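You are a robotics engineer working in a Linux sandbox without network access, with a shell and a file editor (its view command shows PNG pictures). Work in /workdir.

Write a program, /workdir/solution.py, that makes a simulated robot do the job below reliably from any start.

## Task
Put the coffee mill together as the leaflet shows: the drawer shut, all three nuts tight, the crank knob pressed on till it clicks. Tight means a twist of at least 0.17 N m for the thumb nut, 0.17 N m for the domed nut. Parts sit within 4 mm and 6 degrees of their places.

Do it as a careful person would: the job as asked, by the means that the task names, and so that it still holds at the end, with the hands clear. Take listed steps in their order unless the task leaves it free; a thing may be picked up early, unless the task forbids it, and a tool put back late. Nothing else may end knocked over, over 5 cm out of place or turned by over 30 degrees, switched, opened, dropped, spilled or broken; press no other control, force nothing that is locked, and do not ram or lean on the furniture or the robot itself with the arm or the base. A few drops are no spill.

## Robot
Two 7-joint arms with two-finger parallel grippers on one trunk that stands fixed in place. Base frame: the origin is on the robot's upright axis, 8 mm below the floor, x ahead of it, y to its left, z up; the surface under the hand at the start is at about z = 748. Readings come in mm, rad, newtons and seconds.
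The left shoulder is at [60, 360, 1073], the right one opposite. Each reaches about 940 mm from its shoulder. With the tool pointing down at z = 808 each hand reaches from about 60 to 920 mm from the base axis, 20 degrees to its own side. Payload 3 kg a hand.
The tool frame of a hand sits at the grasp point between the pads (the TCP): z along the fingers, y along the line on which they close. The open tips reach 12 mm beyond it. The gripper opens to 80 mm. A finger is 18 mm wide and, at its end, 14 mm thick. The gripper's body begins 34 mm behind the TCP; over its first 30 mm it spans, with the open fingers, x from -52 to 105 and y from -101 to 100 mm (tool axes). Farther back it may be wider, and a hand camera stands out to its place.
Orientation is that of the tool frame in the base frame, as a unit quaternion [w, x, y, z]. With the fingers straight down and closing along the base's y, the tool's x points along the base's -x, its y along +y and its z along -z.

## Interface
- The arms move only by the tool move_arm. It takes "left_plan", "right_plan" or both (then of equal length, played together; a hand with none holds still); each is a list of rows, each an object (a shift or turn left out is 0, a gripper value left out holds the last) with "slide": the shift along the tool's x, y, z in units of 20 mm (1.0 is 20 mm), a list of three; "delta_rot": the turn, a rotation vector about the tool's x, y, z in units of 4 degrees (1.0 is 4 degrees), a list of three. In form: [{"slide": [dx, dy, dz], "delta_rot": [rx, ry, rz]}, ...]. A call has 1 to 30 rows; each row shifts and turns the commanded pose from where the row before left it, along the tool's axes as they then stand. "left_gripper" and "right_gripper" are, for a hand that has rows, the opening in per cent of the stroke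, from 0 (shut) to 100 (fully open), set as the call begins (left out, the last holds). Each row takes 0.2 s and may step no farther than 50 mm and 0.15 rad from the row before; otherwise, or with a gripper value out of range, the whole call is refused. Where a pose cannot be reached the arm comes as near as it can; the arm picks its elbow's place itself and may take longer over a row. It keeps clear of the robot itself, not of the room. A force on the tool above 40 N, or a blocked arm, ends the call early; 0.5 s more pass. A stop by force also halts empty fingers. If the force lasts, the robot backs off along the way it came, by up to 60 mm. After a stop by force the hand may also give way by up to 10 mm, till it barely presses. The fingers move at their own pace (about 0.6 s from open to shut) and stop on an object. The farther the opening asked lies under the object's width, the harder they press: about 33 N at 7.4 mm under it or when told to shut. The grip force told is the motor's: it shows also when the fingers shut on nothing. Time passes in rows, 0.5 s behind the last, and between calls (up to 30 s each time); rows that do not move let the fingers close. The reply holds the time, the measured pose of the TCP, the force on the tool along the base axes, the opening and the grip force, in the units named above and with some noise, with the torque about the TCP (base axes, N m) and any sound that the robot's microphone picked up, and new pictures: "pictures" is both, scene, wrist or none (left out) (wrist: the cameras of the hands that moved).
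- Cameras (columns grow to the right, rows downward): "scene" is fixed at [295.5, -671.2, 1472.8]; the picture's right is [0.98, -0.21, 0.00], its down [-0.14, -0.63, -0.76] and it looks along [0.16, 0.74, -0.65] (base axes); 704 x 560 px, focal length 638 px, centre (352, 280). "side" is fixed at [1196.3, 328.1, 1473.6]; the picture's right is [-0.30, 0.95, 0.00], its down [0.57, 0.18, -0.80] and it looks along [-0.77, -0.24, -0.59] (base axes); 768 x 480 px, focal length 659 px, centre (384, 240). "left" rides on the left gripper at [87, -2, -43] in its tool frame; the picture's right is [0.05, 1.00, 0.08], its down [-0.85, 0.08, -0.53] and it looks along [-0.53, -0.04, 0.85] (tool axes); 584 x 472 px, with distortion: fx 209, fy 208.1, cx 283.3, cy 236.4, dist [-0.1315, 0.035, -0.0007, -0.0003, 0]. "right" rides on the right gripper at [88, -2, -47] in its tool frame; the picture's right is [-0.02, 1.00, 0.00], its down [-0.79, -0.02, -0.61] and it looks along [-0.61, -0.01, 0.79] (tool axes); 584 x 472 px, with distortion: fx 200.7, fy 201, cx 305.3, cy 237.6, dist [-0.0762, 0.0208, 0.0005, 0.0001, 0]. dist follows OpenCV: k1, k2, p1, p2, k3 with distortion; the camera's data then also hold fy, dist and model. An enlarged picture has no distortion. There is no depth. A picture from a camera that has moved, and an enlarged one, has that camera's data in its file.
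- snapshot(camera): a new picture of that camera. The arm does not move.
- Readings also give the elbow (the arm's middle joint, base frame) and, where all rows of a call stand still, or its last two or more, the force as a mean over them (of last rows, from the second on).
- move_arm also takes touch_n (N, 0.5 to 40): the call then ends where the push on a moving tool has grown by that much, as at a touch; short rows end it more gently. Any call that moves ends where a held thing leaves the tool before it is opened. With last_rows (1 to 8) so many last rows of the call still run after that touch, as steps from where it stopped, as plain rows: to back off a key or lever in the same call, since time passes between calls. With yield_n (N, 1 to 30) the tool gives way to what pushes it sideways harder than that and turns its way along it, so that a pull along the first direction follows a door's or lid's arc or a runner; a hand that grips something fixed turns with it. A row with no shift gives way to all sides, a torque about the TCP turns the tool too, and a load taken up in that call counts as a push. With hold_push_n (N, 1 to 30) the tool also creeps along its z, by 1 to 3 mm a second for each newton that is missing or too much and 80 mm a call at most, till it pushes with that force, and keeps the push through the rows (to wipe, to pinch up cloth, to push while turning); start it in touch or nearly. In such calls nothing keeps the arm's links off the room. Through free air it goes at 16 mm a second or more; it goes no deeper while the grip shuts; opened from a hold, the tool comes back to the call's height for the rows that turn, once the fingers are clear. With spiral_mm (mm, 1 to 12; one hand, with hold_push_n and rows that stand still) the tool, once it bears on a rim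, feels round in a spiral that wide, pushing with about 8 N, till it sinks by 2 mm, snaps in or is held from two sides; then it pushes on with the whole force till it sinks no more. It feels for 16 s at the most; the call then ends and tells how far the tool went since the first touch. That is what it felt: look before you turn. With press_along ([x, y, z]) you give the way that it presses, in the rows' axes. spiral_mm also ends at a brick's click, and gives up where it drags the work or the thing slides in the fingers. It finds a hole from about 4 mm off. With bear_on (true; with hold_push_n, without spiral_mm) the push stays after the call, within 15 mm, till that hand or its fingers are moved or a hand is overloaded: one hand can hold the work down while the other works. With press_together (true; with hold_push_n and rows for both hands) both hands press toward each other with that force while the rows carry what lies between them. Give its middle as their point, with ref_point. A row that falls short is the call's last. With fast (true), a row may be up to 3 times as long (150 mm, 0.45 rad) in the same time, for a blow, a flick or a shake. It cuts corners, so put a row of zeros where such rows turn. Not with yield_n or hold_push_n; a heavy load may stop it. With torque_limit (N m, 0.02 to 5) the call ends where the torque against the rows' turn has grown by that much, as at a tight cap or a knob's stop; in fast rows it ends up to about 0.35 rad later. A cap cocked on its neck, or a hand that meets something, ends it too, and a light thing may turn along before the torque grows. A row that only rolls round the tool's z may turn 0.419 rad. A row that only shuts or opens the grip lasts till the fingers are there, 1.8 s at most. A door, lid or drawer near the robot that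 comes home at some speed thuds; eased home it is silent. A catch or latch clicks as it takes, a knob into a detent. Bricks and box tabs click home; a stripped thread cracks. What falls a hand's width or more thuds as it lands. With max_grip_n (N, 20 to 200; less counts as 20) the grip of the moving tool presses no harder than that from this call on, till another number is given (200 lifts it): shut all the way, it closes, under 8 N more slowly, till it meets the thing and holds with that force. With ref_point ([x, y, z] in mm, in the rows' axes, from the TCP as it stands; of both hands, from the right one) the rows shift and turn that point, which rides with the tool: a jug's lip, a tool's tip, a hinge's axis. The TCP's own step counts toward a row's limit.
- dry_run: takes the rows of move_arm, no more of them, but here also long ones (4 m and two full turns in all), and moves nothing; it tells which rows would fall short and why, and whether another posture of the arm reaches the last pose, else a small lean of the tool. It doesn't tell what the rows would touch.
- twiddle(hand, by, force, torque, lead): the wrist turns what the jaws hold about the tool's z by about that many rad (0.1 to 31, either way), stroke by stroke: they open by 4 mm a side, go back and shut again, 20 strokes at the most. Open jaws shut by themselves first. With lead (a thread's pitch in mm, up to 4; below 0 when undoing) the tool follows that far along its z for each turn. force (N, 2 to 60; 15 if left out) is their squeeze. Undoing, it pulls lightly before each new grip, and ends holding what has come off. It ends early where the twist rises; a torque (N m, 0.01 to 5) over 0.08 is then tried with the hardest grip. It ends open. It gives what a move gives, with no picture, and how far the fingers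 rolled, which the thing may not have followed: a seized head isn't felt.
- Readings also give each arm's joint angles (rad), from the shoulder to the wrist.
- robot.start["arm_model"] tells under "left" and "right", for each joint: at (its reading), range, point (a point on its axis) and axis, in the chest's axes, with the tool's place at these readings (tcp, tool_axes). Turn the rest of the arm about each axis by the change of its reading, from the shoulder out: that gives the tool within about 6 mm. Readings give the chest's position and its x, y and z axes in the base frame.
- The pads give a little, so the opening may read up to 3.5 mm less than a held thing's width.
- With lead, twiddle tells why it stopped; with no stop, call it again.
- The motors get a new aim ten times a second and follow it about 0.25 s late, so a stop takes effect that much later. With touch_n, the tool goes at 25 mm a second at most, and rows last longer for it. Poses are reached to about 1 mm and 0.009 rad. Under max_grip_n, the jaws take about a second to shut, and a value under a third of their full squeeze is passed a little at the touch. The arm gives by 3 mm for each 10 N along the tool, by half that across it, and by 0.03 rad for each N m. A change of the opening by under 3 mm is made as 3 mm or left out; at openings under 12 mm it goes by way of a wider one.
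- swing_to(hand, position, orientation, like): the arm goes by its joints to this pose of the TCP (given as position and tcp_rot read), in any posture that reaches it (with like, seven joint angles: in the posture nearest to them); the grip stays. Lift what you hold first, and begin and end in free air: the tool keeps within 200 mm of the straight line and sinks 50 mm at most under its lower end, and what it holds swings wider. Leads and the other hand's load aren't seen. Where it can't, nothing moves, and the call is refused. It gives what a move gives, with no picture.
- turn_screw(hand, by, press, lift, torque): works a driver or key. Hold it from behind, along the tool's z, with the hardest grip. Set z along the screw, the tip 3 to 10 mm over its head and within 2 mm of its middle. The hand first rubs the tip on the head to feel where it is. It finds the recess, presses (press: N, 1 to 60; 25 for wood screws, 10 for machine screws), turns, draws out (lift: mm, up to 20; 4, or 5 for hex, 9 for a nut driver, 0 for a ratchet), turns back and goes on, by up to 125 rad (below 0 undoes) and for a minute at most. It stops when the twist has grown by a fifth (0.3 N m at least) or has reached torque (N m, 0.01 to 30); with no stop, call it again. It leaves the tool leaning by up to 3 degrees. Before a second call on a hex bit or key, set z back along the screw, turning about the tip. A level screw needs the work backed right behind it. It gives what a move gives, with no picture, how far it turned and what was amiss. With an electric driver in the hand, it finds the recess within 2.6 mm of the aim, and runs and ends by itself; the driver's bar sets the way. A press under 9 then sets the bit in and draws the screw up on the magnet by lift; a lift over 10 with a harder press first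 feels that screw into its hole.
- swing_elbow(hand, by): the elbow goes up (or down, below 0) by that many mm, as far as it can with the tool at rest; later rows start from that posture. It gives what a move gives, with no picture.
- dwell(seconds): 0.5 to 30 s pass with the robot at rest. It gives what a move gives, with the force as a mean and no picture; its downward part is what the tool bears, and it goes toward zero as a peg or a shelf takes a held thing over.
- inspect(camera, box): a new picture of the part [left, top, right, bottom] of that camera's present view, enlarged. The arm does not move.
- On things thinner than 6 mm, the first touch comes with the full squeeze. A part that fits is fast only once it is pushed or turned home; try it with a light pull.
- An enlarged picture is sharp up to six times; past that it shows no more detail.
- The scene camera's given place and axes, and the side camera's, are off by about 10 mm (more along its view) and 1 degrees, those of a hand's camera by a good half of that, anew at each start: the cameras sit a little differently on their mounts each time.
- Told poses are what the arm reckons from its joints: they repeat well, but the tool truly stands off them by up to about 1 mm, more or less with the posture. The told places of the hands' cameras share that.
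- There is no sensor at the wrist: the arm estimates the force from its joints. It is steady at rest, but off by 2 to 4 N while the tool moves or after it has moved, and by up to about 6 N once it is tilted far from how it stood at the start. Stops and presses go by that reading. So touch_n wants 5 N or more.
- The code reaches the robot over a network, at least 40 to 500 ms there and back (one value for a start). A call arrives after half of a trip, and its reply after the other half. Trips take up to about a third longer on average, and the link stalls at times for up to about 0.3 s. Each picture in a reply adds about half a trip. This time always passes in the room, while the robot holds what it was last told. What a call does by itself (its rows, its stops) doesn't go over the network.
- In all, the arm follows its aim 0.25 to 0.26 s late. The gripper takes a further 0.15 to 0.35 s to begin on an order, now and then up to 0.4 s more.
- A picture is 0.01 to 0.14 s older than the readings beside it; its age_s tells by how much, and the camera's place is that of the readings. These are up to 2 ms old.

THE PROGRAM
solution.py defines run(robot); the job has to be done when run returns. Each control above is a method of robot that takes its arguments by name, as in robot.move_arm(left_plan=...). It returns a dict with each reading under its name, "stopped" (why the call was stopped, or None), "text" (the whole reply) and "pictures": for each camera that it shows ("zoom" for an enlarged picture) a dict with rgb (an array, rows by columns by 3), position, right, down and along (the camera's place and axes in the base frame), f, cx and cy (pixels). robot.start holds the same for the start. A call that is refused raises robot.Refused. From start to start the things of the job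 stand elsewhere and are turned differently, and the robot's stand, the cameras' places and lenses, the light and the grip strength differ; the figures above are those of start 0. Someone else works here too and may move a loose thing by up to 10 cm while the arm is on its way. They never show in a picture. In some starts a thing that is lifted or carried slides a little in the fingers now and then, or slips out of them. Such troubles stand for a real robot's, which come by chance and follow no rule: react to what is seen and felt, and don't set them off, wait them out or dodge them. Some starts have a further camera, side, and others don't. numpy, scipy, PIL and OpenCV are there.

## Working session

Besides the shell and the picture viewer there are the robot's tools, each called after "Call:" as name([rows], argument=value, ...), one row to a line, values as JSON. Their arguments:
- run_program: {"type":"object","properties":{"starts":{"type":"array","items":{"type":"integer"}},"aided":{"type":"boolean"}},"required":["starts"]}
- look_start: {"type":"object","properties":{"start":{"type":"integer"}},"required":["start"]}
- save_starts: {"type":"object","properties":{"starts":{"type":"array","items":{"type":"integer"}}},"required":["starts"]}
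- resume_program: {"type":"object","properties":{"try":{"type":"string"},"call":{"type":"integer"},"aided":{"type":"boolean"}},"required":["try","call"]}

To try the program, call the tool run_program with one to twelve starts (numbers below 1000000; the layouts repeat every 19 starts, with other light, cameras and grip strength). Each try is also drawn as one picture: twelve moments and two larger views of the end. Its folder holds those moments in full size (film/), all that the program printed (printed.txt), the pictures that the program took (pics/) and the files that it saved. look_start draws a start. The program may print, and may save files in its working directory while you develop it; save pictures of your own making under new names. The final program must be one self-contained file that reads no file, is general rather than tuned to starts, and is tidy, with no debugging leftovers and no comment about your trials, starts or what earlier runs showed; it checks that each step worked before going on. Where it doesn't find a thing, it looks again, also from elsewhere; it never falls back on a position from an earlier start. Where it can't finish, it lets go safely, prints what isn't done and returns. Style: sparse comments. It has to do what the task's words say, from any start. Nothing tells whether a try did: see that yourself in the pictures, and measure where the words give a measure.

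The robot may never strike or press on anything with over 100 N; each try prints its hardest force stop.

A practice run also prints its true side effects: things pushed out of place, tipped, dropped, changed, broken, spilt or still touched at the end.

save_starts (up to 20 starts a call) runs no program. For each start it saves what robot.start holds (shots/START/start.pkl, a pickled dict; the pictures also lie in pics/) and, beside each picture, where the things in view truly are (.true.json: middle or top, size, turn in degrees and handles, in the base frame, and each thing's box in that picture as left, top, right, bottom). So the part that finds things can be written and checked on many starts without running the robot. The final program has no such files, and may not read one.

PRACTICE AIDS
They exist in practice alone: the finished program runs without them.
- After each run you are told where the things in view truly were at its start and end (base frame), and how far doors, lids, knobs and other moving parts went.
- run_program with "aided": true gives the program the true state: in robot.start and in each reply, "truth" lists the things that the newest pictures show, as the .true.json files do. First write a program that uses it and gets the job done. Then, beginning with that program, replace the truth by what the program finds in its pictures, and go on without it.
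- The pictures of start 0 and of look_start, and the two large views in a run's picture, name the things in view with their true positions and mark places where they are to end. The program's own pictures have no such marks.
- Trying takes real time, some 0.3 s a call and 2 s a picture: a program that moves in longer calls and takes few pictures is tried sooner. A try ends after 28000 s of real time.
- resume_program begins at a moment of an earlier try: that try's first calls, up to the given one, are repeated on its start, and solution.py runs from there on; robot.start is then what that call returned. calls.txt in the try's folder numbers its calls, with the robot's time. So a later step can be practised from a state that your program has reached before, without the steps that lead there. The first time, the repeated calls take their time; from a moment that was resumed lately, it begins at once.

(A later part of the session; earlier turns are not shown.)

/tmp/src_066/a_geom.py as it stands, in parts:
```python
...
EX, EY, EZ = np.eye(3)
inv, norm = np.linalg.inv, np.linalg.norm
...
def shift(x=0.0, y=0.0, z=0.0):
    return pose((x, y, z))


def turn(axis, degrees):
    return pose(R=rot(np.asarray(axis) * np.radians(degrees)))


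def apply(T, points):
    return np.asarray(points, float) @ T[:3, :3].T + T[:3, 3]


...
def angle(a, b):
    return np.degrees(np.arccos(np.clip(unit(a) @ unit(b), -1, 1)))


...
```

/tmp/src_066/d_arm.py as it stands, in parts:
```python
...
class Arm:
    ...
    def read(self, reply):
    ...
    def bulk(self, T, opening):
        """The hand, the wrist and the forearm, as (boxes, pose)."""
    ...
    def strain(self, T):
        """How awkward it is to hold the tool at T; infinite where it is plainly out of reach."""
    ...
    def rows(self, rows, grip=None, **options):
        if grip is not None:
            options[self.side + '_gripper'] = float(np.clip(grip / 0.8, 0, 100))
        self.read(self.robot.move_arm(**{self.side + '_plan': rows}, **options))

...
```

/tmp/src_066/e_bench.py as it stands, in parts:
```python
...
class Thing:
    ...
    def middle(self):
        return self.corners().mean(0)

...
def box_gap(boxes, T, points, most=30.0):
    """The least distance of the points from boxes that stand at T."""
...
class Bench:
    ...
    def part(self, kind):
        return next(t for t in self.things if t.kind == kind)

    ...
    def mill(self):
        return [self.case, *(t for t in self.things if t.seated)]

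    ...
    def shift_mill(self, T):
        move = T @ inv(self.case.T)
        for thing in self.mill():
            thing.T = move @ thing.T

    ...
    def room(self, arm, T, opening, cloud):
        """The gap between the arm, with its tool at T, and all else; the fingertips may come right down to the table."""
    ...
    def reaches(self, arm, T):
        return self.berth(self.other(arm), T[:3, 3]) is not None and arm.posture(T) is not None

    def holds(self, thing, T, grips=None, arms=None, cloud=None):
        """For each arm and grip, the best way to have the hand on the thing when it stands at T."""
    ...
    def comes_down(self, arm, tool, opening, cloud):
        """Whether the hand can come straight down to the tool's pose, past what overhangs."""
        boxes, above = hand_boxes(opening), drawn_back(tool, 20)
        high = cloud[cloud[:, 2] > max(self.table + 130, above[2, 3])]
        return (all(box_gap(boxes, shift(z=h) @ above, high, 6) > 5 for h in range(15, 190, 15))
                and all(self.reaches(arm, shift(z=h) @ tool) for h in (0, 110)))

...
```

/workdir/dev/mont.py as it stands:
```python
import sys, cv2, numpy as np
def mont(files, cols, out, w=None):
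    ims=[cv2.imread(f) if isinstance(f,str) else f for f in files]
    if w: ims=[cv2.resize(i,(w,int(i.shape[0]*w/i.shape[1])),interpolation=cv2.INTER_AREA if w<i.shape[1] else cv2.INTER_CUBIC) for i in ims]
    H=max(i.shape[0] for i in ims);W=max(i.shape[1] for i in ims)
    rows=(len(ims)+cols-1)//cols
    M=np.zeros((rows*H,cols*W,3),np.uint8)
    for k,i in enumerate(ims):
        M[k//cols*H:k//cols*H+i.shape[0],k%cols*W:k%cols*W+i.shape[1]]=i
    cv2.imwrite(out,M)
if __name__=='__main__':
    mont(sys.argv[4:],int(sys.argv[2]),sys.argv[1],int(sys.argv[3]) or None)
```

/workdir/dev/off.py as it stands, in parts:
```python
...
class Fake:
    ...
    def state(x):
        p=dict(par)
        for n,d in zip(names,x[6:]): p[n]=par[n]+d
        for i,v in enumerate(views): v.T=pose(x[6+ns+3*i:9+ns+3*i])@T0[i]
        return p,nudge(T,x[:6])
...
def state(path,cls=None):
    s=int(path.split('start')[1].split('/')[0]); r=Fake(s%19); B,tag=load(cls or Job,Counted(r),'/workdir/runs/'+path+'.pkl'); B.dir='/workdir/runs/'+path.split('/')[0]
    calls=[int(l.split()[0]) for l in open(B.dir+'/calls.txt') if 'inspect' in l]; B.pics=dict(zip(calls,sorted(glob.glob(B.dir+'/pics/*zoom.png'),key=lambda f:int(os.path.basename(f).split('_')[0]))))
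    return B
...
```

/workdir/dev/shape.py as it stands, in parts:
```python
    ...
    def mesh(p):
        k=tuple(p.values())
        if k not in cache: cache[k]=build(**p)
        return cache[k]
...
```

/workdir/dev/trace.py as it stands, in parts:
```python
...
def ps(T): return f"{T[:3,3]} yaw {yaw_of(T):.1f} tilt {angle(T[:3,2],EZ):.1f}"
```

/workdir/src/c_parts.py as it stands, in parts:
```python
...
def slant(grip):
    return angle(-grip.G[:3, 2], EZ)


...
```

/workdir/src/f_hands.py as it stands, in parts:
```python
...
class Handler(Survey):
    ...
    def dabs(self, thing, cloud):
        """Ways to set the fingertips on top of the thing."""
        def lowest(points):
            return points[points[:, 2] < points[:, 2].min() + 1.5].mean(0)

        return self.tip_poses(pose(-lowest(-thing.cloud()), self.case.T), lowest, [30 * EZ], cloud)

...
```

```bash
cd /workdir && cat src/d_arm.py
```

```text
# ---------------------------------------------------------------- arms

TIP, SPAN = 12.0, 712.0
STILL = {'slide': [0.0, 0.0, 0.0]}
WRIST_BOX = np.array([[-70, 88, -120, 120, -70, 62]])
FOREARM_BOX = np.array([[-300, 0, -120, 120, -58, 58]])


class Trouble(Exception):
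    """A step did not work; the things named with it may no longer be where they were."""

    def __init__(self, message, *things):
        super().__init__(message)
        self.things = things


def hand_boxes(width):
    """The hand as boxes (x0, x1, y0, y1, z0, z1) in the tool frame."""
    w = width / 2
    finger = np.array([[-5.5, 5.5, w, w + 13.8, 9, TIP], [-8.8, 8.8, w, w + 14.2, -5, 9.5],
                       [-9.5, 9.5, w + 7, w + 22, -12, -5], [-10, 10, w + 12, w + 29, -19, -12],
                       [-10.5, 10.5, w + 15, w + 36, -35, -19]])
    other = finger[:, [0, 1, 3, 2, 4, 5]] * [1, 1, -1, -1, 1, 1]
    body = [[-21, 21, -102, 102, -56, -34], [-27, 27, -103, 103, -76, -56], [-33, 33, -112, 112, -130, -76],
            [-53, -20, -19, 19, -90, -36], [70, 110, -20, 18, -82, -38], [30, 80, -9, 7, -104, -62],
            [-62, 62, -85, 85, -165, -110], [-55, 55, -55, 55, -260, -165]]
    return np.vstack([finger, other, body])


def pads_mesh(width):
    def face(y):
        half = np.array([[5.4, y, 12.25], [7.7, y, 10.9], [8.77, y, 8.5], [8.77, y, -5.2]])
        return np.vstack([half, half[::-1] * [-1, 1, 1]])

    pad = loft([face(width / 2), face(width / 2 + 9.45)])
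    return pad + pad.moved(turn(EZ, 180))


def hand_mesh(width):
    """What the hand hides from its own camera, with a little to spare."""
    w = width / 2 - 0.25
    finger = (loft([oblong(-11, 11, w + 9, w + 42, -36), oblong(-11, 11, w + 10, w + 39, -24),
                    oblong(-9.5, 9.5, w + 7, w + 17, -5)]) + block(-9.2, 9.2, w, w + 15, -5.8, 11))
    return finger + finger.moved(turn(EZ, 180)) + block(-19, 22, -104, 104, -100, -32.5)


def tool_pose(p, yaw, lean=(0.0, 0.0, 0.0)):
    return pose(p, rot(lean)) @ turn(EZ, yaw) @ DOWN


def lean_and_yaw(T):
    down = -T[:3, 2]
    lean = unit(np.cross(EZ, down)) * np.radians(angle(EZ, down))
    return lean, yaw_of(pose(R=rot(-lean)) @ T @ DOWN)


def drawn_back(T, way):
    """The tool's pose moved upward in the plane of the pads."""
    return pose(way * unit(EZ - T[2, 1] * T[:3, 1])) @ T


def between(A, B, step, step_turn=0.13):
    """Poses along the straight way from A (left out) to B."""
    d, r = B[:3, 3] - A[:3, 3], rotvec(B[:3, :3] @ A[:3, :3].T)
    n = int(max(1, np.ceil(norm(d) / step), np.ceil(norm(r) / step_turn)))
    return [pose(A[:3, 3] + d * t, rot(r * t) @ A[:3, :3]) for t in np.arange(1, n + 1) / n]


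class Arm:
    def __init__(self, robot, side):
        self.robot, self.side = robot, side
        self.sign = 1 if side == 'left' else -1
        model = robot.start['arm_model'][side]
        self.chest = pose(robot.start['chest position'], np.array(robot.start['chest axes']).T)
        self.q_at, self.limits = np.array(model['at']), np.array(model['range'])
        self.pivots, self.axes = np.array(model['point']), unit(np.array(model['axis']))
        self.tool_at = pose(model['tcp'], np.array(model['tool_axes']).T)
        self.shoulder = apply(self.chest, self.pivots[0])
        # what the told poses are off by: in base axes, in the tool's and in the camera's
        self.drift = self.offset = self.mount = np.eye(4)
        self.read(robot.start)
        self.aim = self.T
        self.lens = robot.start['pictures'].get(side) or robot.snapshot(camera=side)['pictures'][side]
        self.bracket = inv(self.T) @ camera_pose(self.lens)
        self.load = self.grip = self.hold = self.bias = None
        self.bumps = []  # poses in which the hand was stopped

    def read(self, reply):
        w, x, y, z = reply[self.side + '_tcp_rot']
        self.told = pose(reply[self.side + '_position'], Rotation.from_quat([x, y, z, w]).as_matrix())
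        self.q = np.array(reply[self.side + '_joint angles'])
        self.elbow = np.array(reply[self.side + '_elbow'])
        self.force = np.array(reply[self.side + '_ft_force'])  #DEV
        self.torque = np.array(reply[self.side + '_torque'])  #DEV
        self.width = reply[self.side + '_grip_width']
        self.squeeze = reply[self.side + '_finger_force']
        self.stopped, self.text = reply['stopped'], reply['text']
        trace_reply(self, reply)  #DEV

    @property
    def T(self):
        return self.drift @ self.told @ self.offset

    @property
    def camera(self):
        """The camera's pose in the tool frame."""
        return inv(self.offset) @ self.bracket @ self.mount

    def chain(self, q):
        T, pivots, axes = self.chest, [], []
        for pivot, axis, a in zip(self.pivots, self.axes, q - self.q_at):
            pivots.append(apply(T, pivot))
            axes.append(T[:3, :3] @ axis)
            R = rot(axis * a)
            T = T @ pose(pivot - R @ pivot, R)
        return T @ self.tool_at, np.array(pivots), np.array(axes)

    def bearing(self, p):
        return np.degrees(np.arctan2(p[1] - self.shoulder[1], p[0] - self.shoulder[0]))

    def easy_yaw(self, p):
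        """The hand's yaw at p with the last joint in the middle of its range."""
        return self.bearing(p) + self.sign * np.degrees(self.limits[6].mean())

    def twist(self, T):
        return wrap(lean_and_yaw(T)[1] - self.easy_yaw(apply(T, [0, 0, -200])))

    def wrist(self, T):
        """The wrist's frame with the tool at T: x toward the hand, z as the tool's."""
        flange, z = apply(T, [0, 0, -207]), T[:3, 2]
        y = unit(np.cross(z, (flange - self.shoulder) * [1, 1, 0]))
        return pose(flange, np.c_[np.cross(y, z), y, z]) @ shift(-88)

    def bulk(self, T, opening):
        """The hand, the wrist and the forearm, as (boxes, pose)."""
        wrist = self.wrist(T)
        back = self.shoulder - wrist[:3, 3]
        bend = np.arccos(np.clip((393 ** 2 + back @ back - 327 ** 2) / (2 * 393 * norm(back)), -1, 1))
        rise = 90 - angle(back, EZ) + np.degrees(bend)
        forearm = pose(wrist[:3, 3]) @ turn(EZ, self.bearing(wrist[:3, 3])) @ turn(EY, rise)
        return [(hand_boxes(opening), T), (WRIST_BOX, wrist), (FOREARM_BOX, forearm)]

    def strain(self, T):
        """How awkward it is to hold the tool at T; infinite where it is plainly out of reach."""
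        flange = apply(T, [0, 0, -207]) - self.shoulder
        ahead = flange * [1, 1, 0]
        wrist = flange - 88 * unit(ahead - (ahead @ T[:3, 2]) * T[:3, 2])
        span, twist, lean = norm(wrist), abs(self.twist(T)), angle(-T[:3, 2], EZ)
        if not 235 < span < SPAN or norm(wrist[:2]) < 200 or twist > 140 or lean > 53:
            return np.inf
        bumps = sum(norm((B - T)[:2, 3]) < 40 and norm((B - T)[:3, :3]) < 0.5 for B in self.bumps)
        return (twist / 100) ** 4 + ((span - 460) / 215) ** 8 + lean / 8 + 5 * bumps

    def drawn_in(self, T, spare=5.0):
        """T moved level toward the shoulder as far as the arm needs to reach it."""
        wrist = self.wrist(T)[:3, 3] - self.shoulder
        excess = norm(wrist[:2]) - np.sqrt(max((SPAN - spare) ** 2 - wrist[2] ** 2, 0))
        return pose(-max(excess, 0) * unit(wrist * [1, 1, 0])) @ T

    def posture(self, T):
        """Joint angles, elbow up and well inside their ranges, that reach T; None if there are none."""
        q = np.array([-self.sign * np.radians(self.bearing(T[:3, 3])), 0.4, 0, 1.9, 0, 0.85,
                      self.limits[6].mean() + self.sign * np.radians(self.twist(T))])
        ease = np.array([1, 1, 0.25, 1, 1, 1, 1])
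        for _ in range(25):
            at, pivots, axes = self.chain(q)
            error = np.r_[(T[:3, 3] - at[:3, 3]) / 300, cv2.Rodrigues(T[:3, :3] @ at[:3, :3].T)[0].ravel()]
            if norm(error) < 3e-3:
                spare = np.minimum(q - self.limits[:, 0], self.limits[:, 1] - q)
                return q if (spare > [0.15, 0.1, 0.15, 0.12, 0.2, 0.2, 0.3]).all() and q[3] > 0.65 else None
            J = np.vstack([np.cross(axes, at[:3, 3] - pivots).T / 300, axes.T]) * ease
            step = ease * (J.T @ np.linalg.solve(J @ J.T + 2e-3 * np.eye(6), error))
            q = q + step * min(1.0, 0.5 / np.abs(step).max())
        return None

    def arc(self, A, B, step):
        """Poses from A to B that go round the arm's column and keep the last joint inside its range."""
        def state(T):
            yaw = self.easy_yaw(apply(T, [0, 0, -200])) + self.twist(T)
            return np.r_[self.bearing(T[:3, 3]), norm((T[:3, 3] - self.shoulder)[:2]), T[2, 3], yaw, lean_and_yaw(T)[0]]

        a, b = state(A), state(B)
        way = np.hypot(norm((b - a)[1:3]), np.radians(b[0] - a[0]) * max(a[1], b[1]))
        n = int(max(way / step, (abs(b[3] - a[3]) + np.degrees(norm((b - a)[4:]))) / 7.5)) + 1
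        column = shift(*self.shoulder[:2])
        return [tool_pose(apply(column @ turn(EZ, s[0]), [s[1], 0, s[2]]), s[3], s[4:])
                for s in np.linspace(a, b, n + 1)[1:]]

    def rows(self, rows, grip=None, **options):
        if grip is not None:
            options[self.side + '_gripper'] = float(np.clip(grip / 0.8, 0, 100))
        self.read(self.robot.move_arm(**{self.side + '_plan': rows}, **options))

    def follow(self, poses, rest=1, **options):
        """Moves through the poses; tells whether it got to the end without a stop."""
        rows = []
        for T in poses:
            step = self.offset @ inv(self.aim) @ T @ inv(self.offset)
            step[:3, 3] = step[:3, 3].round(1)  # the robot takes shifts in tenths of a millimetre
            rows.append({'slide': (step[:3, 3] / 20).tolist(), 'delta_rot': (np.degrees(rotvec(step)) / 4).tolist()})
            self.aim = pose((self.aim @ inv(self.offset) @ step @ self.offset)[:3, 3], T)
        rows += [STILL] * rest
        for k in range(0, len(rows), 30):
            self.rows(rows[k:k + 30], **options)
            if self.stopped or 'out of reach' in self.text:
                self.aim = self.T
                return False
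        return True

    def go(self, poses, **options):
        """Moves through free air."""
        if not self.follow(poses, **options) and (self.stopped or self.miss(poses[-1])[0] > 3):
            why = (self.stopped or 'out of reach').split(';')[0].split(': ')[-1].split(' (')[0]
            self.bumps += [] if 'left the tool' in why else [self.T]
            raise Trouble(f'the {self.side} arm stopped: {why}')

    def move(self, T, step=30.0, **options):
        self.go(between(self.aim, T, step), **options)

    def miss(self, T):
        return norm(T[:3, 3] - self.T[:3, 3]), np.degrees(norm(rotvec(inv(T) @ self.T)))

    def home_in(self, T, within=0.35, point=(0, 0, 0), tries=4):
        """Small corrections in free air, till a point that rides with the tool is where T puts it."""
        for k in range(tries):
            error = apply(T, point) - apply(self.T, point)
            if norm(error * [1, 1, 0.5]) < within and self.miss(T)[1] < 0.6:
                break
            self.aim = pose(error * (0.3 if k else 0.0)) @ self.T
            self.move(T)

    def touch(self, T, force=8.0, step=1.0):
        """Moves toward T; tells whether it met something on the way."""
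        return not self.follow(between(self.aim, T, step), touch_n=force)

    def fingers(self, width):
        self.rows([STILL] * 2, grip=width, max_grip_n=200)

    def holds_load(self):
        return max(self.grip.width - 5, 0.4 * self.grip.width) < self.width < self.grip.width + 10

    def raise_elbow(self):
        aside = (self.elbow - self.shoulder) @ self.wrist(self.T)[:3, 1]
        if abs(aside) > 110:
            try:
                self.read(self.robot.swing_elbow(hand=self.side, by=250))
            except self.robot.Refused:
                return
            print('  elbow', self.side, round(aside), round((self.elbow - self.shoulder) @ self.wrist(self.T)[:3, 1]), self.q, self.miss(self.aim))  #DEV
            self.aim = self.T

    def tangled(self):
        return np.abs(self.q[[2, 4]]).max() > 2.0 or np.minimum(self.q - self.limits[:, 0], self.limits[:, 1] - self.q).min() < 0.06

    def swing(self, T):
        """Goes by the joints to T, into the usual posture; tells whether it got there."""
        goal = self.posture(T)
        for _ in range(0 if goal is None else 8):
            counts = dict.fromkeys(1 + int(np.abs(goal - self.q)[:6].max() / stride) for stride in (1.3, 2.0, 0.6, 7.0))
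            stages = next((n for n in counts if self.swing_partly(T, goal, 1 / n)), 0)
            if stages < 2:
                return stages == 1
        return False

    def swing_partly(self, T, goal, part):
        like, p = self.q + part * (goal - self.q), (self.T + part * (T - self.T))[:3, 3]
        orientation = np.roll(Rotation.from_matrix(self.chain(like)[0][:3, :3]).as_quat(), 1)
        q = self.q  #DEV
        try:
            self.read(self.robot.swing_to(hand=self.side, position=p.tolist(), orientation=orientation.tolist(), like=like.tolist()))
        except self.robot.Refused as why:  #DEV
            print('  swing refused', why, q, goal, part)  #DEV
            return False  #DEV
        except self.robot.Refused:
            return False
        self.aim = self.T
        print('  swung', self.side, round(part, 2), q, self.q, self.elbow, np.array(self.miss(T)), now())  #DEV
        if self.stopped:
            raise Trouble(f'the {self.side} arm was stopped as it swung')
        return True

    def look(self, points):
        """An enlarged picture from the hand's camera that takes in the points."""
        lens = self.lens
        size = np.array(lens['rgb'].shape[1::-1])
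        X = apply(inv(self.T @ self.camera), points)
        X = np.c_[np.clip(X[:, :2] / np.maximum(X[:, 2:], 1.0), -1.6, 1.6), np.ones(len(X))]
        K = np.array([[lens['f'], 0, lens['cx']], [0, lens.get('fy', lens['f']), lens['cy']], [0, 0, 1]])
        pixels = cv2.projectPoints(X, np.zeros(3), np.zeros(3), K, np.array(lens.get('dist', [0.0] * 5), float))[0][:, 0]
        lo, hi = np.clip([pixels.min(0), pixels.max(0)], 0, size)
        half = size / 2 * np.clip(((hi - lo) / size).max(), 1 / 6, 1)
        middle = np.clip((lo + hi) / 2, half, size - half)
        box = [int(round(v)) for v in (*(middle - half), *(middle + half))]
        reply = self.robot.inspect(camera=self.side, box=box)
        trace_picture(self, reply)  #DEV
        return self.view(reply['pictures']['zoom'], self.told, self.width)

    def view(self, picture, told, width):
        view = View(picture, [(hand_mesh(width), self.drift @ told @ self.offset)])
        view.T, view.source = self.drift @ view.T @ self.mount, (picture, told, width)
        return view
```

```bash
cd /workdir && cat > /tmp/d2.py <<'E'
exec(open('/workdir/dev/off.py').read())
B=state('061_start147/state_845'); B.shift_mill(shift(615,106,B.table)@turn(EZ,-81)); s=B.part('sleeve'); L=B.part('leaflet')
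s.T=shift(821,24,B.table); print(ps(L.T),L.mesh.V.min(0),L.mesh.V.max(0),'in leaflet frame',apply(inv(L.T),s.middle),B.table)
print(np.ptp(s.mesh.V,axis=0))
cloud=B.cloud(s)
from collections import Counter
C=Counter(); rows=[]
def passes(arm,tools,cloud):
    T=tools[0]
    if arm.strain(T)==np.inf: C[arm.side,'strain']+=1; return False
    r=[B.room(arm,T,0,c) for c in (L.cloud(),np.vstack([t.cloud() for t in B.mill()]),np.zeros((0,3)))]
    rows.append((arm.side[0],round(arm.strain(T)),round(angle(-T[:3,2],EZ)),np.round(r,1),[B.reaches(arm,shift(z=h)@T) for h in (0,30,110,140)],B.comes_down(arm,T,0,cloud)))
    return False
B.passes=passes
list(B.dabs(s,cloud)); print(C,len(rows))
for r in sorted(rows,key=lambda r:-r[3].min())[:25]: print(r)
E
python3 /tmp/d2.py
```

```text
[810.87 159.96 736.94] yaw -82.9 tilt 0.0 [-200.    0.    0.] [200.  180.5 245.1] in leaflet frame [136.17  -6.66   1.14] 731.4663574620239
[17.98 17.98 13.22]
Counter({('right', 'strain'): 386, ('left', 'strain'): 355}) 147
('l', 6, 29, array([5.5, 0. , 6.7]), [True, True, True, True], True)
('l', 6, 29, array([ 3.,  0., 30.]), [True, True, True, True], True)
('r', 6, 29, array([5.5, 0. , 6.7]), [True, True, True, True], True)
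('l', 5, 29, array([ 5.5,  0. , 12.3]), [True, True, True, True], True)
('l', 6, 29, array([ 0. ,  0. , 11.9]), [True, True, True, True], True)
('r', 8, 29, array([ 3.,  0., 30.]), [True, True, True, True], True)
('l', 6, 29, array([ 0. ,  0. , 25.6]), [True, True, True, True], True)
('r', 6, 29, array([ 5.6,  0. , 11.9]), [True, True, True, True], True)
('l', 5, 29, array([ 0. ,  0. , 12.6]), [True, True, True, True], False)
('l', 6, 29, array([ 1.7,  0. , 12.6]), [True, True, True, True], True)
('l', 7, 43, array([7.6, 0. , 7.8]), [True, True, True, True], False)
('l', 6, 29, array([ 0. ,  0. , 11.3]), [True, True, True, True], True)
('l', 7, 29, array([ 0. ,  0. , 12.6]), [True, True, True, True], False)
('r', 7, 29, array([ 0. ,  0. , 12.6]), [True, True, True, True], True)
('l', 8, 43, array([ 7.7,  0. , 14.3]), [True, True, True, True], True)
('r', 8, 29, array([ 0. ,  0. , 25.6]), [True, True, True, True], True)
('r', 7, 29, array([ 0. ,  0. , 11.3]), [True, True, True, True], True)
('r', 9, 43, array([ 7.7,  0. , 14.3]), [True, True, True, True], True)
('l', 5, 29, array([2.5, 0. , 6.7]), [True, True, True, True], True)
('r', 9, 43, array([6.8, 0. , 6.8]), [True, True, True, True], False)
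('l', 5, 29, array([0. , 0. , 6.7]), [True, True, True, True], True)
('l', 5, 14, array([ 0.,  0., 30.]), [True, True, True, True], True)
('r', 6, 29, array([1.7, 0. , 6.7]), [True, True, True, True], True)
('l', 5, 29, array([ 0. ,  0. , 11.9]), [True, True, True, True], True)
('l', 5, 29, array([ 0. ,  0. , 12.3]), [True, True, True, True], True)
```

```bash
cd /workdir && cat > /tmp/d2.py <<'E'
exec(open('/workdir/dev/off.py').read())
B=state('061_start147/state_845'); B.shift_mill(shift(615,106,B.table)@turn(EZ,-81)); s=B.part('sleeve'); L=B.part('leaflet')
print([t.kind for t in B.mill()])
s.T=shift(821,24,B.table); s.seated=False
cloud=B.cloud(s)
from collections import Counter
C=Counter(); rows=[]
M=np.vstack([t.cloud() for t in B.mill()])
def passes(arm,tools,cloud):
    T=tools[0]
    if arm.strain(T)==np.inf: C[arm.side,'strain']+=1; return False
    r=[B.room(arm,T,0,c) for c in (L.cloud(),M,B.cloud(s,L,*B.mill()))]
    rows.append((arm.side[0],round(arm.strain(T)),round(angle(-T[:3,2],EZ)),np.round(r,1),[round(box_gap(*b,M)) for b in arm.bulk(T,0)],B.comes_down(arm,T,0,cloud)))
    return False
B.passes=passes
list(B.dabs(s,cloud)); print(C,len(rows))
for r in sorted(rows,key=lambda r:-r[3].min())[:12]: print(r)
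print([(t.kind,t.middle.round()) for t in B.things if not t.seated])
E
python3 /tmp/d2.py
```

```text
['case', 'drawer', 'hopper', 'bridge', 'lid', 'lid', 'ring', 'spindle', 'thumb nut', 'thumb nut']
Counter({('right', 'strain'): 386, ('left', 'strain'): 355}) 147
('l', 6, 29, array([5.5, 0. , 6.4]), [13, 0, 0], True)
('l', 6, 29, array([ 3.,  0., 30.]), [13, 0, 0], True)
('r', 6, 29, array([5.5, 0. , 6.4]), [13, 0, 0], True)
('l', 5, 29, array([ 5.5,  0. , 12.3]), [18, 0, 0], True)
('l', 6, 29, array([ 0. ,  0. , 11.9]), [0, 0, 0], True)
('r', 8, 29, array([ 3.,  0., 30.]), [13, 0, 0], True)
('l', 6, 29, array([ 0. ,  0. , 25.6]), [18, 0, 0], True)
('r', 6, 29, array([ 5.6,  0. , 11.1]), [16, 0, 0], True)
('l', 5, 29, array([ 0. ,  0. , 12.6]), [0, 0, 0], False)
('l', 6, 29, array([ 1.7,  0. , 12.6]), [13, 0, 0], True)
('l', 7, 43, array([7.6, 0. , 7.8]), [0, 0, 0], False)
('l', 6, 29, array([ 0. ,  0. , 11.3]), [0, 0, 0], True)
[('case', array([615., 106., 817.])), ('leaflet', array([900., 171., 859.])), ('rest', array([658., -82., 738.])), ('crank', array([ 521., -103.,  745.])), ('holder', array([679., 277., 744.])), ('setting ring', array([456., -18., 736.])), ('knob', array([ 778., -337.,  746.])), ('sleeve', array([821.,  24., 738.])), ('domed nut', array([ 642., -333.,  741.]))]
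```

```bash
cd /workdir && time python3 /tmp/d.py; sed -n 1,400p src/c_parts.py | sed -n 95,180p
```

```text
[810.87 159.96 736.94] yaw -82.9 tilt 0.0 200.0 in leaflet frame [136.17  -6.66   1.14] 731.4663574620239
[('case', array([615., 106.])), ('leaflet', array([900., 171.])), ('rest', array([658., -82.])), ('crank', array([ 521., -103.])), ('holder', array([679., 277.])), ('setting ring', array([456., -18.])), ('knob', array([ 778., -337.])), ('sleeve', array([821.,  24.])), ('domed nut', array([ 642., -333.]))]
all []
no leaflet []
no mill []
none [('l', 15, 6), ('l', 15, 9), ('l', 26, 7), ('r', 26, 9), ('l', 36, 8), ('r', 36, 9)]
[1. 0.] 0;[0.92 0.38] 0;[0.71 0.71] 1;[0.38 0.92] 1;[0. 1.] 1;[-0.38  0.92] 0;[-0.71  0.71] 0;[-0.92  0.38] 0;[-1.  0.] 0;[-0.92 -0.38] 0;[-0.71 -0.71] 0;[-0.38 -0.92] 0;[-0. -1.] 0;[ 0.38 -0.92] 0;[ 0.71 -0.71] 0;[ 0.92 -0.38] 0;
[]
False 2.5064165592193604
    'crank': [turn(EX, 90), turn(EX, -90), turn(EY, 190.2)],
    'domed nut': [turn(EY, 90), turn(EY, 139)],
    'knob': [turn(EY, tilt) for tilt in (78.9, 99, 125, 180)],
    'holder': [turn(EY, 180)],
}
# the ranges of log(red / green), log(green / blue) and log(brightness)
BRASS, STEEL = ((-0.1, 0.7, 3.3), (0.55, 3.0, 5.1)), ((-0.2, -0.15, 4.0), (0.3, 0.42, 5.5))
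IRON, WOOD = ((-0.5, -0.25, 2.0), (0.35, 0.45, 3.8)), ((0.05, 0.15, 3.5), (0.55, 1.2, 5.3))
STUFF = {'ring': STEEL, 'spindle': STEEL, 'sleeve': STEEL, 'bridge': IRON, 'crank': IRON, 'lid': BRASS, 'thumb nut': BRASS,
         'setting ring': BRASS, 'domed nut': BRASS, 'hopper': ((0.6, -0.3, 2.8), (2.2, 1.6, 4.5))}
# where a part that lies on a wrong side can be pinched: x, y, z, its width there and the yaw of the pads
WAISTS = {'drawer': [(*DRAWER_KNOB, 18.6, -90)], 'ring': [(0, 0, 25.0, 53.0, 0)], 'hopper': [(0, 0, 7.0, 60.6, 0)],
          'thumb nut': [(0, 0, 6.0, 23.0, 0)], 'sleeve': [(0, 0, 6.3, 16.6, 0)], 'domed nut': [(0, 0, 7.7, 21.4, 0)],
          'setting ring': [(0, 0, 3.7, 37.3, yaw) for yaw in (0, 30, 60)], 'knob': [(0, 0, 9.0, 20.5, 0)],
          'crank': [(70, 0, 3.6, 13.1, 0), (CRANK_PIN_X, 0, 20.0, 7.2, 90), (CRANK_PIN_X, 0, 20.0, 7.2, -90)]}
# the heights at which a fallen part may come to lie in or on another thing
PERCHES = {'case': CASE_TOP, 'drawer': 3.5, 'lid': 8.45, 'rest': 4.0}
LEANING_SPINDLE = shift(-5.4, 0, 61.6) @ turn(EY, 22.5)
LOOK_ALIKE = {'thumb nut': 'domed nut', 'domed nut': 'thumb nut'}

# seat: the part's pose on the case; depth: its way in from the first contact; release: how far short of the seat the
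# hand lets it go; slack: how far short it may come to rest; spread, play: how widely it is shifted and turned while
# feeling for its way in; host: what it is threaded onto
Fitting = namedtuple('Fitting', 'kind seat depth release slack spread play host', defaults=(0.0, 2.2, 1.0, 0.0, None))
LEAFLET = [
    Fitting('drawer', shift(0, -CASE_FRONT, CASE_FLOOR), 101.0, release=59.0, slack=82.0),
    Fitting('ring', shift(z=74.5), 20.5),
    Fitting('spindle', shift(z=54.2), 52.0, spread=1.6),
    Fitting('hopper', shift(z=CASE_TOP), 10.4),
    Fitting('bridge', shift(z=STUD_SHOULDER), 50.5, release=8.0, play=1.0, host='spindle'),
    Fitting('thumb nut', shift(STUD_X, 0, 150.8), 11.7, slack=8.8, spread=2.0),
    Fitting('thumb nut', shift(-STUD_X, 0, 150.8), 11.7, slack=8.8, spread=2.0),
    Fitting('lid', shift(z=136.4), 14.0),
    Fitting('lid', shift(z=136.4) @ turn(EZ, 180), 14.0),
    Fitting('sleeve', shift(z=150.8), 43.2, host='spindle'),
    Fitting('setting ring', shift(z=164.8), 29.2, play=7.0, host='spindle'),
    Fitting('crank', shift(z=172.2), 21.8, play=7.0, host='spindle'),
    Fitting('domed nut', shift(z=182.8), 11.2, slack=8.8, spread=2.0, host='spindle'),
    Fitting('knob', shift(CRANK_PIN_X, 0, 180.1), 16.8, slack=10.0, spread=2.0, host='crank'),
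]

# G: the tool's pose in the part's frame; exact: whether the part can be fitted from this grip
Grip = namedtuple('Grip', 'G width cost exact')
DOWN = pose(R=np.diag([-1.0, 1.0, -1.0]))
AT_DRAWER_KNOB = pose(DRAWER_KNOB) @ turn(EZ, -90) @ turn(EY, 41) @ DOWN @ shift(-3, 0, -6.5)


def slant(grip):
    return angle(-grip.G[:3, 2], EZ)


def pinches(kind, scale):
    return [Grip(pose(np.array(point) * scale) @ turn(EZ, side) @ turn(EY, pitch) @ turn(EZ, yaw) @ DOWN @ shift(aside, 0, -7.5),
                 width * scale, 0.0, False) for *point, width, side in WAISTS.get(kind, [])
            for pitch in range(20, 91 if point[0] == CRANK_PIN_X else 166, 5) for yaw in (0, 180) for aside in (-3.5, 3.5)]


def part_grips(scale):
    def grips(point, width, yaws=(0,), exact=15, roll=0, cost=0.0, pitches=(0, -15, 15, -26, 26, -36, 36, -45, 45)):
        return [Grip(pose(np.array(point) * scale) @ turn(EX, roll) @ turn(EZ, yaw) @ turn(EY, pitch) @ DOWN,
                     width * scale, cost, abs(pitch) <= exact) for pitch in pitches for yaw in yaws]

    both, round_about, never = (0, 180), range(0, 360, 30), -1
    return {
        'case': [g for y in (-42.5, 42.5) for g in grips((0, y, 88), 41.3, both, pitches=(0,))],
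        'drawer': [g for x in (-37.57, 37.57) for g in grips((x, 18, 40), 3.5, (90,), 20, pitches=(-20,))
                   + grips((x, 40, 38), 3.5, (90, -90), never)] + grips((0, 99.1, 38), 3.5, both, never, cost=2.0),
        'ring': grips((0, 0, 35.5), 52.6),
        'spindle': grips((0, 0, 123), 6.4, exact=26) + grips((-7.6, 0, 96), 9.2, exact=51, pitches=(-51,))
        + [g for x in (-1, 1) for g in grips((4 * x, 0, 58), 9.0, exact=never, pitches=(96 * x, 76 * x))],
        'hopper': grips((0, 44.8, 35.5), 4.6, both, roll=-33),
        'bridge': grips((0, 0, 14.5), 20.7, exact=0),
        'thumb nut': grips((0, 0, 15), 22),
        'lid': grips((0, LID_KNOB_Y, 24.5), 12, round_about),
        'sleeve': grips((0, 0, 14.2), 16),
        'setting ring': grips((0, 0, 13.6), 37.3, (0, 30, 60), 0),
        'crank': grips((0, 0, 14.5), 20.6, both, 0) + grips((35, 0, 14), 13.1, both, never, cost=1.0)
        + grips((CRANK_PIN_X, 0, 21), 6, round_about, never, cost=3.0),
        'domed nut': grips((0, 0, 15.5), 21),
        'knob': grips((0, 0, 31), 29.3, pitches=(0, -15, 15)) + grips((-2.5, 0, 31.5), 29.3, exact=42, pitches=(-42,))
        + [g for x in (-1, 1) for g in grips((3 * x, 0, 29.5), 29.3, exact=never, pitches=(79 * x, 59 * x, 99 * x))]
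        + grips((0, 7, 20), 39.3, both, never, -90, 2.0, (0,)),
    }
real	0m6.854s
user	0m6.995s
sys	0m0.056s
```

```bash
cd /workdir && grep -n "leaflet" src/*.py | grep -v LEAFLET; grep -n "def find_leaflet" -A42 src/e_survey.py; cat > /tmp/d2.py <<'E'
exec(open('/workdir/dev/off.py').read())
B=state('061_start147/state_845'); B.shift_mill(shift(615,106,B.table)@turn(EZ,-81)); s=B.part('sleeve'); L=B.part('leaflet')
s.T=shift(821,24,B.table); s.seated=False
for cutz in (0,8,10,12,14,17,20):
    c=L.cloud(); c=c[c[:,2]>B.table+cutz]
    print(cutz,[(h.arm.side[0],round(slant(h.grip)),round(h.cost)) for h in B.holds(s,s.T,cloud=np.vstack([c,B.cloud(s,L,*B.mill())]))])
E
python3 /tmp/d2.py; python3 dev/pp.py 2 700 067_166:572,567
```

```text
src/a_geom.py:4:the case, then fits the parts in the leaflet's order. It checks each step by sight and feel, and where one has not
src/c_parts.py:73:def leaflet_meshes(width):
src/c_parts.py:74:    """The lower rim of the leaning leaflet, by which it is found, and the room that it takes up."""
src/e_survey.py:188:        overlap = [t.encloses(points).mean() - 0.4 * (t.kind != 'leaflet') for t in self.things
src/e_survey.py:189:                   if t is not thing and t.size < 2.5 * thing.size or t.kind == 'leaflet']
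src/e_survey.py:264:    def find_leaflet(self, maps):
src/e_survey.py:268:            bars, solid = leaflet_meshes(width)
src/e_survey.py:273:                found.append((quality, Thing('leaflet', solid, T)))
src/e_survey.py:274:        quality, leaflet = max(found, key=lambda f: f[0], default=(0, None))
src/e_survey.py:275:        print('leaflet', round(quality, 2), leaflet and leaflet.middle)  #DEV
src/e_survey.py:276:        self.things += [leaflet] if quality > 0.25 else []
src/e_survey.py:279:        self.find_leaflet(covered(maps, self.things))
src/e_survey.py:324:        maps = covered(maps, [t for t in others if t.size < 1.2 * thing.size or t.kind == 'leaflet'])
src/g_site.py:49:        clouds = [t.cloud()[::len(t.cloud()) // (600 if t.kind == 'leaflet' else 120) + 1] for t in things]
src/h_fit.py:413:        """Turns the crank, by the tight domed nut, the way that the leaflet shows."""
src/h_fit.py:432:        raise Trouble('the crank does not point the way of the leaflet')
264:    def find_leaflet(self, maps):
265-        stances = [shift(z=self.table) @ turn(EZ, yaw) for yaw in np.arange(-125, -55, 2.5)]
266-        views, found = [m.view for m in maps], []
267-        for width in range(380, 470, 11):
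268-            bars, solid = leaflet_meshes(width)
269-            rim = bars[0] + bars[1] + bars[2]
270-            for _, T in search(rim, stances, maps, (620, 940, -360, 600), 5, 2):
271-                T = fit(rim, T, views, [5, 5, 1, 0, 0, 2], 6, [self.case.solid])[0]
272-                quality = np.mean([fit(bar, T, views, [3, 1, 0, 0, 0, 0], 3, [self.case.solid], T)[1] for bar in bars])
273-                found.append((quality, Thing('leaflet', solid, T)))
274-        quality, leaflet = max(found, key=lambda f: f[0], default=(0, None))
275-        print('leaflet', round(quality, 2), leaflet and leaflet.middle)  #DEV
276-        self.things += [leaflet] if quality > 0.25 else []
277-
278-    def find_parts(self, maps):
279-        self.find_leaflet(covered(maps, self.things))
280-        missing = []
281-        for kind in LARGEST_FIRST:
282-            thing = Thing(kind, self.meshes[kind], np.eye(4))
283-            found = self.candidates(thing, covered(maps, self.things), WORKSPACE, self.lies(thing)[0])
284-            (self.things if self.single_out(thing, found) else missing).append(thing)
285-        for thing in missing:
286-            if thing.kind in self.grips:
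287-                self.find_anywhere(thing)
288-                self.things.append(thing)
289-
290-    def sweep(self, x, height):
291-        """Scans from three places across the table."""
292-        scans = []
293-        for y in self.middle + np.array([-350, 0, 350]):
294-            arm = min(self.arms, key=lambda arm: abs(arm.shoulder[1] - y))
295-            self.travel(arm, tool_pose((x, y, self.table + height), 0), None if arm.load else 80)
296-            scans.append(self.scan(arm))
297-        return scans
298-
299-    def find_anywhere(self, thing):
300-        for x, height in ((420, 390), (620, 390)):
301-            if self.find_in(thing, self.sweep(x, height), WORKSPACE):
302-                return
303-        self.patience = min(self.patience + 0.03, 0.09)
304-        raise Trouble(f'the {thing.kind} is nowhere to be seen')
305-
306-    def check_others(self, thing, maps):
0 []
8 []
10 []
12 [('l', 36, 8), ('r', 36, 10)]
14 [('l', 36, 8), ('r', 36, 10)]
17 [('l', 36, 8), ('r', 36, 10)]
20 [('l', 36, 8), ('r', 36, 10)]
```

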